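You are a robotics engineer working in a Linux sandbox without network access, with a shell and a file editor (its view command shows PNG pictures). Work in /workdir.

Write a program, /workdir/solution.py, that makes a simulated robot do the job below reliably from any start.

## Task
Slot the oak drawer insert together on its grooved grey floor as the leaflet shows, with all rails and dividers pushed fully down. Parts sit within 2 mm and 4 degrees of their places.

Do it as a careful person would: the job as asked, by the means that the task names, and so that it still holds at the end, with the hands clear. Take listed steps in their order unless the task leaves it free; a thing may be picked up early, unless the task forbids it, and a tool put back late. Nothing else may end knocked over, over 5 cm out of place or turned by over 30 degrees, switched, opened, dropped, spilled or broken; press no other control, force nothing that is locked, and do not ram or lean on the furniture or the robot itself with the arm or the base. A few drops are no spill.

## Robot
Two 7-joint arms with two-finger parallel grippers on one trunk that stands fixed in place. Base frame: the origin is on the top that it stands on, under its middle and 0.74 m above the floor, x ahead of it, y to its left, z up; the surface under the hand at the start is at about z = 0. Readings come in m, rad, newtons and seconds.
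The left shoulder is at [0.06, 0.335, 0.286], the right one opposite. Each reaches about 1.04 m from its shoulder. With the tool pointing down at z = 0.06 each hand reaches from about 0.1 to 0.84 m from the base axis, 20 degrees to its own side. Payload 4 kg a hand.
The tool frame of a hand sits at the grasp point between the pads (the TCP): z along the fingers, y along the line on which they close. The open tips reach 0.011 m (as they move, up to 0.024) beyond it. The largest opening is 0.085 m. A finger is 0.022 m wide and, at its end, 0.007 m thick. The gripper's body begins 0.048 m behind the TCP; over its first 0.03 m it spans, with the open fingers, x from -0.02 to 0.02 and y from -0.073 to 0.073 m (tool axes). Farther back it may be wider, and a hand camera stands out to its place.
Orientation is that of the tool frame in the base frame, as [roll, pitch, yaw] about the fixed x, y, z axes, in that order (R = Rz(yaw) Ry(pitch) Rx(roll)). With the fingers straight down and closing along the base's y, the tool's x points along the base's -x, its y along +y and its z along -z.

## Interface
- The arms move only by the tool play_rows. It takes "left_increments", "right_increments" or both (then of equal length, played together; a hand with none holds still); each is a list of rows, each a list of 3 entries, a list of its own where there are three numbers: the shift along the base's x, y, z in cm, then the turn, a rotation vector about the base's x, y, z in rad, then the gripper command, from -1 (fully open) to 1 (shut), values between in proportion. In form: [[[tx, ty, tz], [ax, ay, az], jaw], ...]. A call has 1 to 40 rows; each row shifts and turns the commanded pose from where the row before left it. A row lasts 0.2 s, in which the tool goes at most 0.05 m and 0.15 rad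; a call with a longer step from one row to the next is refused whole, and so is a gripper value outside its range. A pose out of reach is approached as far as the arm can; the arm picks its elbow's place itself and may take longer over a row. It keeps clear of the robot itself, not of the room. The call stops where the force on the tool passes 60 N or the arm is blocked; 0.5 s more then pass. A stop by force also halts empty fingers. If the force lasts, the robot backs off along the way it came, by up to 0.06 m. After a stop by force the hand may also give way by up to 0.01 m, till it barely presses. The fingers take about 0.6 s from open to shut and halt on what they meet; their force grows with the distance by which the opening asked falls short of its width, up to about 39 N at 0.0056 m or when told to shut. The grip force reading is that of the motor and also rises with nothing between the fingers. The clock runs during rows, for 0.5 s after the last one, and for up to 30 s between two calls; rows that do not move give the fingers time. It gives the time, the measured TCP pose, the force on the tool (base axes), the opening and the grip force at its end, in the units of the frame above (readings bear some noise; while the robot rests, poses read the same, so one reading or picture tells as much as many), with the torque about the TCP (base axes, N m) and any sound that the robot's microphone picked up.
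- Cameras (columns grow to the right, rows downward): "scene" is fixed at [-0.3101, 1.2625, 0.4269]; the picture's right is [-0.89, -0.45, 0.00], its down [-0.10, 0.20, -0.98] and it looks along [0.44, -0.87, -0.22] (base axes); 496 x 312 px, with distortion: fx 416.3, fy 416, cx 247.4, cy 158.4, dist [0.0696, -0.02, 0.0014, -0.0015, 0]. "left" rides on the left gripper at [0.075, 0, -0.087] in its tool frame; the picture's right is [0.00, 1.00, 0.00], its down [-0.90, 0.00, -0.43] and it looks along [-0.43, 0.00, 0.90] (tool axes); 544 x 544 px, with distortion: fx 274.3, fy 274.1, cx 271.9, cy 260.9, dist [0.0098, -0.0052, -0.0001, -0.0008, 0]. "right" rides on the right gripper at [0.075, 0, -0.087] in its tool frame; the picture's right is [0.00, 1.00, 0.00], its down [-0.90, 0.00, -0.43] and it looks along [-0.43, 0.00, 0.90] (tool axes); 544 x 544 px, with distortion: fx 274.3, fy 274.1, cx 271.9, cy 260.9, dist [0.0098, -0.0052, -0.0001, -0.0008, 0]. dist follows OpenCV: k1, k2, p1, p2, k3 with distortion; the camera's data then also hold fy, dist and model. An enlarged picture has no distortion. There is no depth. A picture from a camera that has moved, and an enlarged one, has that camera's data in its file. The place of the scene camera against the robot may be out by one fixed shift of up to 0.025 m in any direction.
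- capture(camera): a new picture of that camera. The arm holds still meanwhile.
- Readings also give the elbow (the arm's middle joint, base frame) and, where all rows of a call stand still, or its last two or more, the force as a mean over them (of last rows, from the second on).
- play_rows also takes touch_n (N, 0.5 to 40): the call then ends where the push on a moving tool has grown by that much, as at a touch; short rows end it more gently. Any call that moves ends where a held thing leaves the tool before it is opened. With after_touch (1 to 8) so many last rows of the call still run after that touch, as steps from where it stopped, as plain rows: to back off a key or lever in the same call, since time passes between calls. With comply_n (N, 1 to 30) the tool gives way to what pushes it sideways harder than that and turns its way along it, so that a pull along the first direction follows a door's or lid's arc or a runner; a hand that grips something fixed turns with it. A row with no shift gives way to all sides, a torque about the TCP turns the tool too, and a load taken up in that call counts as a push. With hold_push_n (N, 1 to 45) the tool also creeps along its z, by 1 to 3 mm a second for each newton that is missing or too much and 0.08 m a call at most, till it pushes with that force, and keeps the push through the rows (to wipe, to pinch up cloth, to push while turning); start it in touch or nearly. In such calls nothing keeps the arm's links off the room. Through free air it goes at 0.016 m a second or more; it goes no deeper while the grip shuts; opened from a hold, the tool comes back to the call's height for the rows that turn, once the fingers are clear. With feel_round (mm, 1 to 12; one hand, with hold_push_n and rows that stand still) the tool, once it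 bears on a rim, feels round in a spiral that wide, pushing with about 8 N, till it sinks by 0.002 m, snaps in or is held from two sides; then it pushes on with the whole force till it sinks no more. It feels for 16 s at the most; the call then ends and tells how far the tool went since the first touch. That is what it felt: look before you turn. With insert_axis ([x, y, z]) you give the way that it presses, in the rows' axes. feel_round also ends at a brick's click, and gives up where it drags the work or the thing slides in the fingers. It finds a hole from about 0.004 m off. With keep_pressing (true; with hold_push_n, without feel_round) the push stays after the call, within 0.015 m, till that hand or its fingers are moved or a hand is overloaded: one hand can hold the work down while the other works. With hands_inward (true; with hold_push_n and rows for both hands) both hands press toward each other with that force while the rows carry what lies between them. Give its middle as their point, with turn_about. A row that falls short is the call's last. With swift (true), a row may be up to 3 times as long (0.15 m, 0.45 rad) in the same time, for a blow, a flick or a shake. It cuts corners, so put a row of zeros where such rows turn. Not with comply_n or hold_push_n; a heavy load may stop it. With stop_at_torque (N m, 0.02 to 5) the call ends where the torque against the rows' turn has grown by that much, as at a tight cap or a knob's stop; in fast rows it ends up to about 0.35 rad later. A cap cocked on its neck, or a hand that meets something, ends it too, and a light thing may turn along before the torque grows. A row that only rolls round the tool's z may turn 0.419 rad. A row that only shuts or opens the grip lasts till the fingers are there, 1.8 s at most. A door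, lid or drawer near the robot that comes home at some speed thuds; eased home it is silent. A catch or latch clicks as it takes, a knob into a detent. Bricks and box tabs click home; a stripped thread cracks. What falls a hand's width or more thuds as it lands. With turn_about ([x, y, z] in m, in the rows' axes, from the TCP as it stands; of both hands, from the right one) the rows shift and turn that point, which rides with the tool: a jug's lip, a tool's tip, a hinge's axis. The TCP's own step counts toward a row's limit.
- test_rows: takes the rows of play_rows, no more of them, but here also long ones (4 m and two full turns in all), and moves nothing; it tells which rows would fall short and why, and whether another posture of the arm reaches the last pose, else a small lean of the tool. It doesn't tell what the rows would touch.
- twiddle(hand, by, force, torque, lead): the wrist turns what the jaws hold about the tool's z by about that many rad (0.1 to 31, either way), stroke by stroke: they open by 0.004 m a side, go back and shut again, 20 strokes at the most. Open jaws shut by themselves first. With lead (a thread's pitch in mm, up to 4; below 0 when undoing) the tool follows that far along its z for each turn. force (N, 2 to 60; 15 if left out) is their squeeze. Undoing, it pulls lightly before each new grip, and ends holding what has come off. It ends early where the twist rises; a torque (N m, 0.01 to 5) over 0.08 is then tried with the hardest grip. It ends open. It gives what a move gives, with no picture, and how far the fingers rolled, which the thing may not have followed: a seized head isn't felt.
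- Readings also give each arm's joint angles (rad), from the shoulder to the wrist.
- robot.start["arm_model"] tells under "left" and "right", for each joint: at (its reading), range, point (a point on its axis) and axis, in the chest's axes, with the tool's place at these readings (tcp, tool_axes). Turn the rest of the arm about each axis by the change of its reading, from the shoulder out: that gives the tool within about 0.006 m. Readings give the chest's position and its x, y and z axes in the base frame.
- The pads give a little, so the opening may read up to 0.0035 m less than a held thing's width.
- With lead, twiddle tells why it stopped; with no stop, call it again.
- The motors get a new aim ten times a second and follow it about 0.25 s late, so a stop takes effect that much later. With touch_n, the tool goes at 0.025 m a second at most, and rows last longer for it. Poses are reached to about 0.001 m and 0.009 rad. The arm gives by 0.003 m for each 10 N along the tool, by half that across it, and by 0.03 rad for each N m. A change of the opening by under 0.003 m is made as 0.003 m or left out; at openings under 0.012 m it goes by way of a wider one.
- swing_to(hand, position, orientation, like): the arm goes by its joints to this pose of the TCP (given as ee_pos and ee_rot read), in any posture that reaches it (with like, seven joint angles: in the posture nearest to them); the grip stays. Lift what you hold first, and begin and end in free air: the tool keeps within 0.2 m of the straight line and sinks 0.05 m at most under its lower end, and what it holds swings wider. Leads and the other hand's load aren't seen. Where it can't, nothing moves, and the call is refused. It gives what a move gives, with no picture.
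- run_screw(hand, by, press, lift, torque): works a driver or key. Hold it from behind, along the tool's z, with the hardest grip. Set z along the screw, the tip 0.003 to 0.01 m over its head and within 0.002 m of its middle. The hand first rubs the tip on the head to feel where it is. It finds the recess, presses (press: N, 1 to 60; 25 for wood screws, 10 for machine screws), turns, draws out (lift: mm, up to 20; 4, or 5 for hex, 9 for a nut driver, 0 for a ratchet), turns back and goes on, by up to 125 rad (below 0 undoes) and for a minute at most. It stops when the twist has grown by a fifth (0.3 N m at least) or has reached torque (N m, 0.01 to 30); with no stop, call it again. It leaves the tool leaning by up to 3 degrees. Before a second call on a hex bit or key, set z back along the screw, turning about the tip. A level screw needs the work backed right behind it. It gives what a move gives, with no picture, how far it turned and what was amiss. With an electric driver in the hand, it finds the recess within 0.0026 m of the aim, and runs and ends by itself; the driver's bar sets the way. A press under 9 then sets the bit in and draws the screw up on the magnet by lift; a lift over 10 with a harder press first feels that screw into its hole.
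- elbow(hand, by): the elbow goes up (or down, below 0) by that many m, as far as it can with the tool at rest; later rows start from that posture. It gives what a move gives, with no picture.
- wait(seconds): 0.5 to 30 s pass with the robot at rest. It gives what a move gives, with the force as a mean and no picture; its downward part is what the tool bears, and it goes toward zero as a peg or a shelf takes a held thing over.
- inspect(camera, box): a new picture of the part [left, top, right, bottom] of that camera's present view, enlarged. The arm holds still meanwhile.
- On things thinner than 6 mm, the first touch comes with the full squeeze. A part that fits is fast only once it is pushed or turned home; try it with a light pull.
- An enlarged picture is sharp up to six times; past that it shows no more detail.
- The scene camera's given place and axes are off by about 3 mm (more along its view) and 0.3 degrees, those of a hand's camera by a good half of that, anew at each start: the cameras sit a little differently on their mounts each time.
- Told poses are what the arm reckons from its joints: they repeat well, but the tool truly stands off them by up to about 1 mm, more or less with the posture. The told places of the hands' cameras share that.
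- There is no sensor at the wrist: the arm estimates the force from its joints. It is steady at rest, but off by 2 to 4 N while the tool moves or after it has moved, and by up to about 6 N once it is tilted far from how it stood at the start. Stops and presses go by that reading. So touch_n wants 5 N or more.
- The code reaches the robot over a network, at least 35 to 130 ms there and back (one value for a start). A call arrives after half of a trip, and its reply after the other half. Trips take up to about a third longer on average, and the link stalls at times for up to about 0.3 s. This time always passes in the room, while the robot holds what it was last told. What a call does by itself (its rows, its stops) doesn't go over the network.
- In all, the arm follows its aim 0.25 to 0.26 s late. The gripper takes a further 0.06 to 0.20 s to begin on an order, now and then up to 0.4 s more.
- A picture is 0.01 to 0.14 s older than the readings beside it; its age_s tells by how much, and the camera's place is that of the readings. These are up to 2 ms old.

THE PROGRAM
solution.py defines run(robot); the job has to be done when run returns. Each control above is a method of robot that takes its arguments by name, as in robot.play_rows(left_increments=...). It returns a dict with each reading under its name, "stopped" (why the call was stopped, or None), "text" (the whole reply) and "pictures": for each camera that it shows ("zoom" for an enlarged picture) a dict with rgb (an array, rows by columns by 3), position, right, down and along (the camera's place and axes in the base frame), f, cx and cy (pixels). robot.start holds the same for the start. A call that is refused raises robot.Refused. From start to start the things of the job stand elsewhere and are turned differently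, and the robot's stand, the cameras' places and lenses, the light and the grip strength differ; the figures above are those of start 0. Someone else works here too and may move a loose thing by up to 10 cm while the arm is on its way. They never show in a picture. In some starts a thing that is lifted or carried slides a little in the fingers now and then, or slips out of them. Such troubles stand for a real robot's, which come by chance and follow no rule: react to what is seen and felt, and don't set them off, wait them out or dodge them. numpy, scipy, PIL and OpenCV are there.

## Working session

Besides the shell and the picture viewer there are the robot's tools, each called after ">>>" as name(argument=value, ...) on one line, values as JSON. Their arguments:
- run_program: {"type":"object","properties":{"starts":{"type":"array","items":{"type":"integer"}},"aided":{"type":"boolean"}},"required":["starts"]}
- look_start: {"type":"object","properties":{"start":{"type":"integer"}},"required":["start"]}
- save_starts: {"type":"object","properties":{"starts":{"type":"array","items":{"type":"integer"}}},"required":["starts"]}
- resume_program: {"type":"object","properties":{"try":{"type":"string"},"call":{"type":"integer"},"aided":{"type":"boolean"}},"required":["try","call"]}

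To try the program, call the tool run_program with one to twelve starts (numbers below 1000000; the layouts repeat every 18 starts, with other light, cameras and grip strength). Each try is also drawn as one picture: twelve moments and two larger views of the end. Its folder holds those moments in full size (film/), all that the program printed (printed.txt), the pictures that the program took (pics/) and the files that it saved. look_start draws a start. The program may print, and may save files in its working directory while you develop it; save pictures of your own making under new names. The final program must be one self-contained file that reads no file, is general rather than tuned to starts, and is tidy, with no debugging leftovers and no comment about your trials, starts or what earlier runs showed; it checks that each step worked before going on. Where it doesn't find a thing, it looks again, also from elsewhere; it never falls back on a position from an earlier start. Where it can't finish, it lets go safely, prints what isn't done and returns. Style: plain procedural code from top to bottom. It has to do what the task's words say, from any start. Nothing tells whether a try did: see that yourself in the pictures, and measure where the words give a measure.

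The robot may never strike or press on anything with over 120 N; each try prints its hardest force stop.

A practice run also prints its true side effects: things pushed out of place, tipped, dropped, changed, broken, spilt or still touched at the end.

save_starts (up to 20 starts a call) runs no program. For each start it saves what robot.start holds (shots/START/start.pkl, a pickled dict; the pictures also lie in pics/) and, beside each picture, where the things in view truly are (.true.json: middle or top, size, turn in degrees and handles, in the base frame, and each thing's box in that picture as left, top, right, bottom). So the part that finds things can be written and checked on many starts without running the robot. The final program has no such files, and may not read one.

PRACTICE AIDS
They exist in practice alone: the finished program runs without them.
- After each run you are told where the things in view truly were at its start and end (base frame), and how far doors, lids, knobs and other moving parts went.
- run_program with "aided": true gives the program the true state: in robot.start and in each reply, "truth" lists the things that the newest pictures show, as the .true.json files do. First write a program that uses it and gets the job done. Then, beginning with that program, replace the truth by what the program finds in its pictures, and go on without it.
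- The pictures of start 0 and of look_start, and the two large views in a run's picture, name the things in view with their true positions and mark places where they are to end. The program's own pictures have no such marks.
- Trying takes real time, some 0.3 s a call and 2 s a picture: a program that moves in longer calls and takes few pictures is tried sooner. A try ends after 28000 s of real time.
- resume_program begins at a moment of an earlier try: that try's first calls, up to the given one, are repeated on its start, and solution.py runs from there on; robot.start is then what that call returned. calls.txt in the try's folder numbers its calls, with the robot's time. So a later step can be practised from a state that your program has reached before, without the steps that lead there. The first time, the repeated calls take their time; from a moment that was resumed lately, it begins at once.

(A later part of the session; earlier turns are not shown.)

View /tmp/b.png

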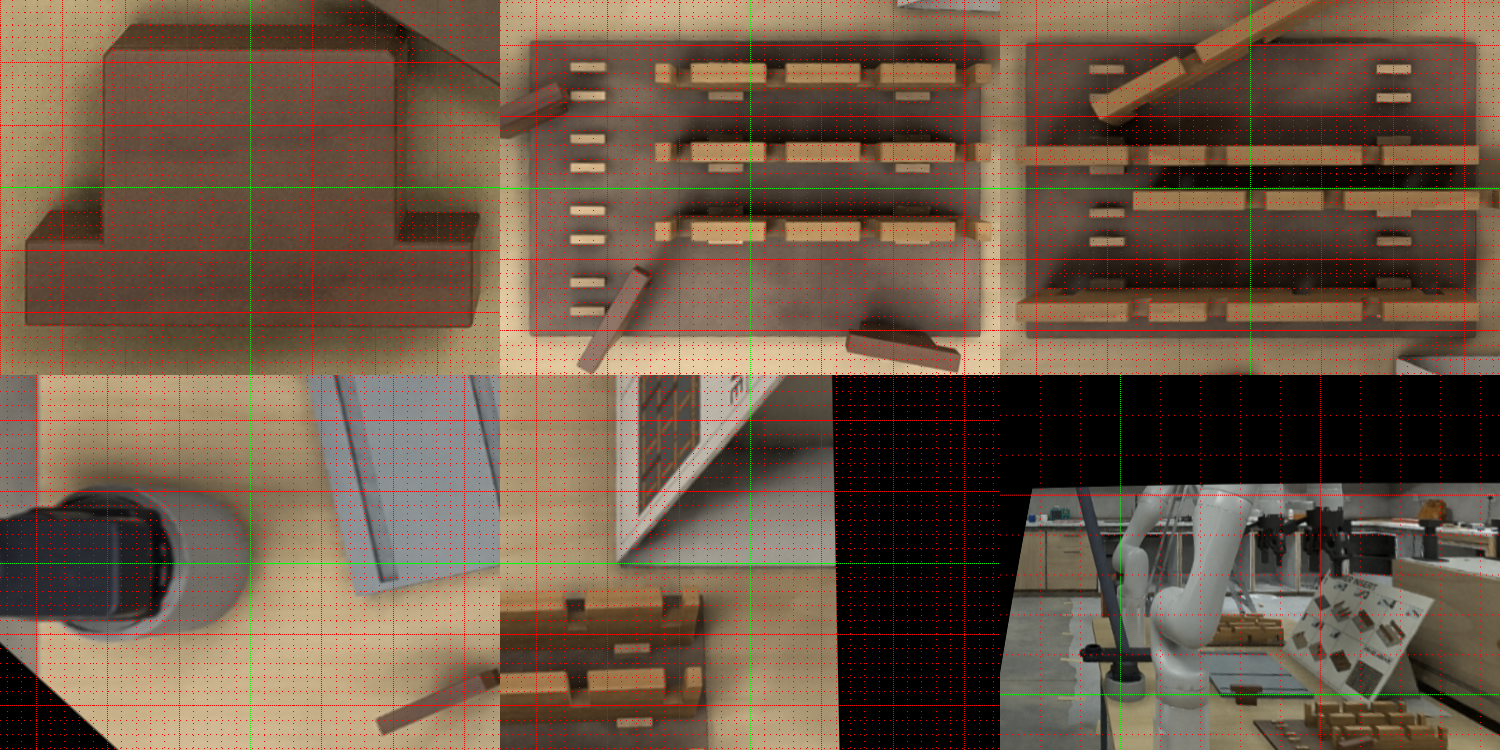

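```bash
cd /workdir; ls -la . src dev runs; for f in src/*.py; do echo "=== $f"; cat $f; done
```

```text
.:
total 48
drwxr-xr-x  8 agent agent 4096 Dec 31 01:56 .
drwxr-xr-x 22 root  root  4096 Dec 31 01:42 ..
drwxr-xr-x  2 agent agent 4096 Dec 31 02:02 dev
drwxr-xr-x  2 agent agent 4096 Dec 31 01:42 pics
drwxr-xr-x 16 agent agent 4096 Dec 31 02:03 runs
drwxr-xr-x 20 agent agent 4096 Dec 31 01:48 shots
-rw-r--r--  1 agent agent 8009 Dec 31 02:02 solution.py
drwxr-xr-x  2 agent agent 4096 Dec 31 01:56 src
drwxr-xr-x  3 agent agent 4096 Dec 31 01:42 start0
-rw-r--r--  1 agent agent  560 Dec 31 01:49 summ.py

dev:
total 40
drwxr-xr-x 2 agent agent 4096 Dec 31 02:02 .
drwxr-xr-x 8 agent agent 4096 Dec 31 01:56 ..
-rw-r--r-- 1 agent agent 2553 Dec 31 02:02 collect.py
-rw-r--r-- 1 agent agent  876 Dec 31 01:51 ex1.py
-rw-r--r-- 1 agent agent 3325 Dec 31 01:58 ex2.py
-rw-r--r-- 1 agent agent 2670 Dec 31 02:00 ex3.py
-rw-r--r-- 1 agent agent 1235 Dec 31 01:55 kin_test.py
-rw-r--r-- 1 agent agent 1921 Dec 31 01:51 mini.py
-rw-r--r-- 1 agent agent  428 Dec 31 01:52 mont.py
-rw-r--r-- 1 agent agent 1019 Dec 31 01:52 tools.py

runs:
total 64
drwxr-xr-x 16 agent agent 4096 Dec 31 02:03 .
drwxr-xr-x  8 agent agent 4096 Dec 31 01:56 ..
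drwxr-xr-x  4 agent agent 4096 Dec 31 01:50 002_start0
drwxr-xr-x  4 agent agent 4096 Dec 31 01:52 003_start14
drwxr-xr-x  4 agent agent 4096 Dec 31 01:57 004_start10
drwxr-xr-x  4 agent agent 4096 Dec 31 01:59 005_start0
drwxr-xr-x  4 agent agent 4096 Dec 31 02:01 006_start0
drwxr-xr-x  4 agent agent 4096 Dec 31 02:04 007_start0
drwxr-xr-x  4 agent agent 4096 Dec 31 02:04 007_start1
drwxr-xr-x  4 agent agent 4096 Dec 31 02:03 007_start10
drwxr-xr-x  4 agent agent 4096 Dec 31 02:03 007_start13
drwxr-xr-x  4 agent agent 4096 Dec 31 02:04 007_start17
drwxr-xr-x  4 agent agent 4096 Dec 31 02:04 007_start2
drwxr-xr-x  4 agent agent 4096 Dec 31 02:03 007_start4
drwxr-xr-x  4 agent agent 4096 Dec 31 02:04 007_start7
drwxr-xr-x  4 agent agent 4096 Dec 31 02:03 007_start8

src:
total 20
drwxr-xr-x 2 agent agent 4096 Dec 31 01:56 .
drwxr-xr-x 8 agent agent 4096 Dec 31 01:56 ..
-rw-r--r-- 1 agent agent  461 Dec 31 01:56 00_head.py
-rw-r--r-- 1 agent agent 1063 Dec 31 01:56 10_geom.py
-rw-r--r-- 1 agent agent 3932 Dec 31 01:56 20_arm.py
=== src/00_head.py
"""Slots the oak drawer insert together on its grooved floor, in the leaflet's order.

Lengths are in metres. A pose is a 4 x 4 matrix in the base frame. A part's own
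frame has x along its length, y through its thickness and z toward its top edge.
"""
import itertools

import cv2
import numpy as np
from scipy import ndimage
from scipy.spatial.transform import Rotation

HANDS = ("left", "right")
OTHER = {"left": "right", "right": "left"}
X, Y, Z = np.eye(3)
=== src/10_geom.py


# ---------------------------------------------------------------- poses

def pose(position=(0, 0, 0), turn=(0, 0, 0)):
    """A pose from a position and a rotation vector or matrix."""
    turn = np.asarray(turn, float)
    out = np.eye(4)
    out[:3, :3] = turn if turn.ndim == 2 else cv2.Rodrigues(turn)[0]
    out[:3, 3] = position
    return out


def inverse(frame):
    return pose(-frame[:3, :3].T @ frame[:3, 3], frame[:3, :3].T)


def carry(frame, points):
    return points @ frame[:3, :3].T + frame[:3, 3]


def raised(frame, height):
    return pose(Z * height) @ frame


def unit(vectors):
    return vectors / np.maximum(np.linalg.norm(vectors, axis=-1, keepdims=True), 1e-12)


def turn_between(start, end):
    return Rotation.from_matrix(end[:3, :3] @ start[:3, :3].T).as_rotvec()


def apart(first, second):
    """Distance and angle between two poses."""
    return (np.linalg.norm(first[:3, 3] - second[:3, 3]),
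            np.linalg.norm(turn_between(first, second)))


def wrapped(angle):
    return (angle + np.pi) % (2 * np.pi) - np.pi
=== src/20_arm.py


# ---------------------------------------------------------------- arm kinematics

def chain(arm, joints):
    """Tool poses, joint points and joint axes for rows of joint angles."""
    count = len(joints)
    turn = np.tile(np.eye(3), (count, 1, 1))
    shift = np.zeros((count, 3))
    points, axes = [], []
    for k in range(7):
        points.append(turn @ arm["point"][k] + shift)
        axes.append(turn @ arm["axis"][k])
        step = Rotation.from_rotvec(np.outer(joints[:, k] - arm["at"][k], arm["axis"][k]))
        turn = turn @ step.as_matrix()
        shift = points[-1] - turn @ arm["point"][k]
    tools = np.tile(np.eye(4), (count, 1, 1))
    tools[:, :3, :3] = turn @ arm["tool"][:3, :3]
    tools[:, :3, 3] = turn @ arm["tool"][:3, 3] + shift
    return tools, np.stack(points, 1), np.stack(axes, 1)


def read_arm(start, hand):
    """The arm's model in the base frame, restated with all joints at zero."""
    told = start["arm_model"][hand]
    chest = pose(start["chest position"], np.array(start["chest axes"]).T)
    arm = {"at": np.array(told["at"]), "point": carry(chest, np.array(told["point"])),
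           "axis": unit(np.array(told["axis"])) @ chest[:3, :3].T,
           "tool": chest @ pose(told["tcp"], Rotation.from_matrix(
               np.array(told["tool_axes"]).T).as_matrix())}
    tools, points, axes = chain(arm, np.zeros((1, 7)))
    return {"at": np.zeros(7), "point": points[0], "axis": axes[0], "tool": tools[0],
            "range": np.array(told["range"])}


def settle_joints(arm, tools, joints, weights, rounds=8):
    """Moves joint angles until they give the tool poses; also tells which did."""
    for _ in range(rounds):
        now, points, axes = chain(arm, joints)
        twist = Rotation.from_matrix(tools[:, :3, :3] @ now[:, :3, :3].transpose(0, 2, 1))
        miss = np.hstack([tools[:, :3, 3] - now[:, :3, 3], 0.3 * twist.as_rotvec()])
        rates = np.concatenate([np.cross(axes, now[:, None, :3, 3] - points), 0.3 * axes], 2)
        rates = rates * weights[:, None]
        gram = rates.transpose(0, 2, 1) @ rates + 1e-5 * np.eye(6)
        step = (rates @ np.linalg.solve(gram, miss[..., None]))[..., 0] * weights
        joints = joints + np.clip(step, -0.3, 0.3)
    return joints, np.linalg.norm(miss, axis=1) < 0.001


def joint_room(arm, joints):
    """How far the joints stay from their stops and from a stretched elbow, in rad."""
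    room = np.minimum(joints - arm["range"][:, 0], arm["range"][:, 1] - joints)
    return np.minimum(room.min(1), joints[:, 3] - 0.35)


def postures(arm, tools, swivel=0.0):
    """Elbow-up joint angles for tool poses, with their room (below 0: out of reach)."""
    tools = np.asarray(tools)
    point, axis = arm["point"], arm["axis"]
    upper, fore = point[3, 2] - point[1, 2], point[5, 2] - point[3, 2]
    wrist = tools[:, :3, 3] - tools[:, :3, 2] * (arm["tool"][2, 3] - point[5, 2]) - point[1]
    span = np.clip(np.linalg.norm(wrist, axis=1), 0.15, upper + fore - 0.002)
    joints = np.zeros((len(tools), 7))
    joints[:, 0] = np.arctan2(wrist[:, 1], wrist[:, 0]) * np.sign(axis[0, 2])
    joints[:, 1] = (np.arctan2(np.hypot(wrist[:, 0], wrist[:, 1]), wrist[:, 2])
                    - np.arccos((upper ** 2 + span ** 2 - fore ** 2) / (2 * upper * span)))
    joints[:, 2] = swivel
    joints[:, 3] = np.arccos((span ** 2 - upper ** 2 - fore ** 2) / (2 * upper * fore))
    home = arm["tool"][:3, :3]
    rest = home @ chain(arm, joints)[0][:, :3, :3].transpose(0, 2, 1) @ tools[:, :3, :3] @ home.T
    joints[:, 4] = np.arctan2(rest[:, 1, 2], rest[:, 0, 2]) * np.sign(axis[4, 2])
    joints[:, 5] = np.arccos(np.clip(rest[:, 2, 2], -1, 1))
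    joints[:, 6] = np.arctan2(rest[:, 2, 1], -rest[:, 2, 0]) * np.sign(axis[6, 2])
    joints, met = settle_joints(arm, tools, joints, np.array([1, 1, 0, 1, 1, 1, 1.0]))
    joints = wrapped(joints)
    return joints, np.where(met, joint_room(arm, joints), -1.0)
```

```bash
cd /workdir; cat dev/collect.py; cat dev/tools.py; cat dev/mont.py; cat summ.py
```

```text
import pickle
CAMERA_ON_TOOL = pose([0.075, 0, -0.087], np.array([[0,1,0],[-0.9028,0,-0.43],[-0.43,0,0.9028]]).T)
def aim(eye,target,up,lift=0.38):
    a=unit(np.array(target,float)-eye); dn=-np.array(up,float); dn=unit(dn-a*(dn@a))
    return pose(eye,np.array([np.cross(dn,a),dn,a]).T)@pose(turn=[-lift,0,0])@inverse(CAMERA_ON_TOOL)
STANDS={'right':[((0.46,0.02),(0.30,0.04),0.6),((0.46,-0.11),(0.38,-0.22),0.0),((0.22,-0.08),(0.24,-0.16),1.2),((0.24,-0.44),(0.27,-0.27),-0.3),((0.49,-0.44),(0.41,-0.29),-1.2),((0.40,-0.26),(0.42,-0.27),0.0)],
 'left':[((0.24,0.14),(0.30,0.08),-1.2),((0.50,0.24),(0.38,0.38),0.0),((0.26,0.30),(0.36,0.40),-0.5),((0.26,0.58),(0.38,0.45),0.3),((0.49,0.54),(0.42,0.45),1.2),((0.40,0.42),(0.40,0.42),0.0)]}
def stand(eye,target,yaw): return aim([*eye,0.46],[*target,0.02],[np.cos(yaw),np.sin(yaw),0])
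def run(robot):
    arms={h:read_arm(robot.start,h) for h in HANDS}
    S=dict(robot.start); out=[]; log=open('log.txt','w')
    def tool(h): return pose(S[h+'_ee_pos'],Rotation.from_euler('xyz',S[h+'_ee_rot']).as_matrix())
    def play(h,Ts):
        rows=[]; A=tool(h)
        for T in Ts:
            d=T[:3,3]-A[:3,3]; w=turn_between(A,T); n=int(max(1,np.ceil(np.linalg.norm(d)/0.048),np.ceil(np.linalg.norm(w)/0.145)))
            rows+=[[(d*100/n).tolist(),(w/n).tolist(),-1]]*n; A=T
        for i in range(0,len(rows),40): S.update(robot.play_rows(**{h+'_increments':rows[i:i+40]}))
    def go(h,T):
        q,room=postures(arms[h],[T]); q0=np.array(S[h+'_joint angles'])
        Ts=chain(arms[h],np.linspace(q0,q[0],200))[0]
        cost=np.cumsum([0]+[max(apart(a,b)[0]/0.042,apart(a,b)[1]/0.13) for a,b in zip(Ts,Ts[1:])])
        n=int(np.ceil(cost[-1])); idx=np.searchsorted(cost,np.arange(1,n)*cost[-1]/n)
        play(h,list(Ts[idx])+[T])
        print(h,S['time'],room.round(2),(np.array(S[h+'_joint angles'])-q[0]).round(2),np.round(apart(tool(h),T),4),S['stopped'],file=log)
    def snap(h,box=[120,0,424,304]):
        r=robot.inspect(camera=h,box=box)
        r['hand']=h; r['tool']=tool(h); out.append(r); return r
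    park={'left':pose([0.25,0.62,0.35],[np.pi,0,0]),'right':pose([0.25,-0.62,0.35],[np.pi,0,0])}
    for h in HANDS:
        T=tool(h); T[2,3]=0.37; play(h,[T])
    go('left',park['left'])
    for h in ('right','left'):
        for s in STANDS[h]:
            go(h,stand(*s)); snap(h)
        if h=='right': go(h,park[h])
    go('left',aim([0.40,0.0,0.40],[0.53,-0.08,0.06],X)); snap('left',[172,52,372,252])
    pickle.dump({'start':robot.start,'shots':out},open('survey.pkl','wb'))
import json,numpy as np,cv2
from PIL import Image
def load(f):
    j=json.load(open(f.replace('.png','.json')))
    p={k:(np.array(v) if isinstance(v,list) else v) for k,v in j.items()}
    p['rgb']=np.array(Image.open(f).convert('RGB')); return p
def proj(p,P):
    d=np.asarray(P)-p['position']; z=d@p['along']; x=d@p['right']/z; y=d@p['down']/z
    if 'dist' in p:
        k1,k2,p1,p2,k3=p['dist']; r2=x*x+y*y; g=1+k1*r2+k2*r2*r2
        x,y=x*g+2*p1*x*y+p2*(r2+2*x*x), y*g+p1*(r2+2*y*y)+2*p2*x*y
    return np.stack([x*p['f']+p['cx'],y*p.get('fy',p['f'])+p['cy']],-1)
def ortho(p,o,ex,ey,xs,ys):
    X,Y=np.meshgrid(xs,ys); P=np.array(o)+X[...,None]*np.array(ex)+Y[...,None]*np.array(ey)
    u=proj(p,P).astype(np.float32)
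    return cv2.remap(p['rgb'],u[...,0],u[...,1],cv2.INTER_LINEAR)
def back(p,u,z):
    u=np.asarray(u,float)
    d=p['along']+((u[...,0]-p['cx'])/p['f'])[...,None]*p['right']+((u[...,1]-p['cy'])/p['f'])[...,None]*p['down']
    return p['position']+d*((z-p['position'][2])/d[...,2])[...,None]
import sys
from PIL import Image
# usage: mont.py out cols size files...
out,cols,size=sys.argv[1],int(sys.argv[2]),int(sys.argv[3]); fs=sys.argv[4:]
rows=(len(fs)+cols-1)//cols
W=Image.new('RGB',(size*cols,size*rows))
for i,f in enumerate(fs):
    im=Image.open(f).convert('RGB'); k=size/max(im.size); im=im.resize((int(im.size[0]*k),int(im.size[1]*k)),Image.LANCZOS)
    W.paste(im,((i%cols)*size,(i//cols)*size))
W.save(out)
import json,glob,pickle,sys
for s in range(18):
    T={}
    allt=[]
    for c in ['scene','left','right']:
        for t in json.load(open(f'shots/{s}/pics/000_{c}.true.json'))['things']:
            k=(t['name'],tuple(t['centre']))
            if k not in T: T[k]=t
    d=pickle.load(open(f'shots/{s}/start.pkl','rb'))
    print('==',s,d['left_ee_pos'],d['right_ee_pos'],d['chest position'], d['pictures']['scene']['position'])
    for k,t in T.items():
        print('   ',t['name'],t['centre'],t.get('size'),t.get('yaw'),t.get('tilt'),t.get('foot_top_z'))
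```

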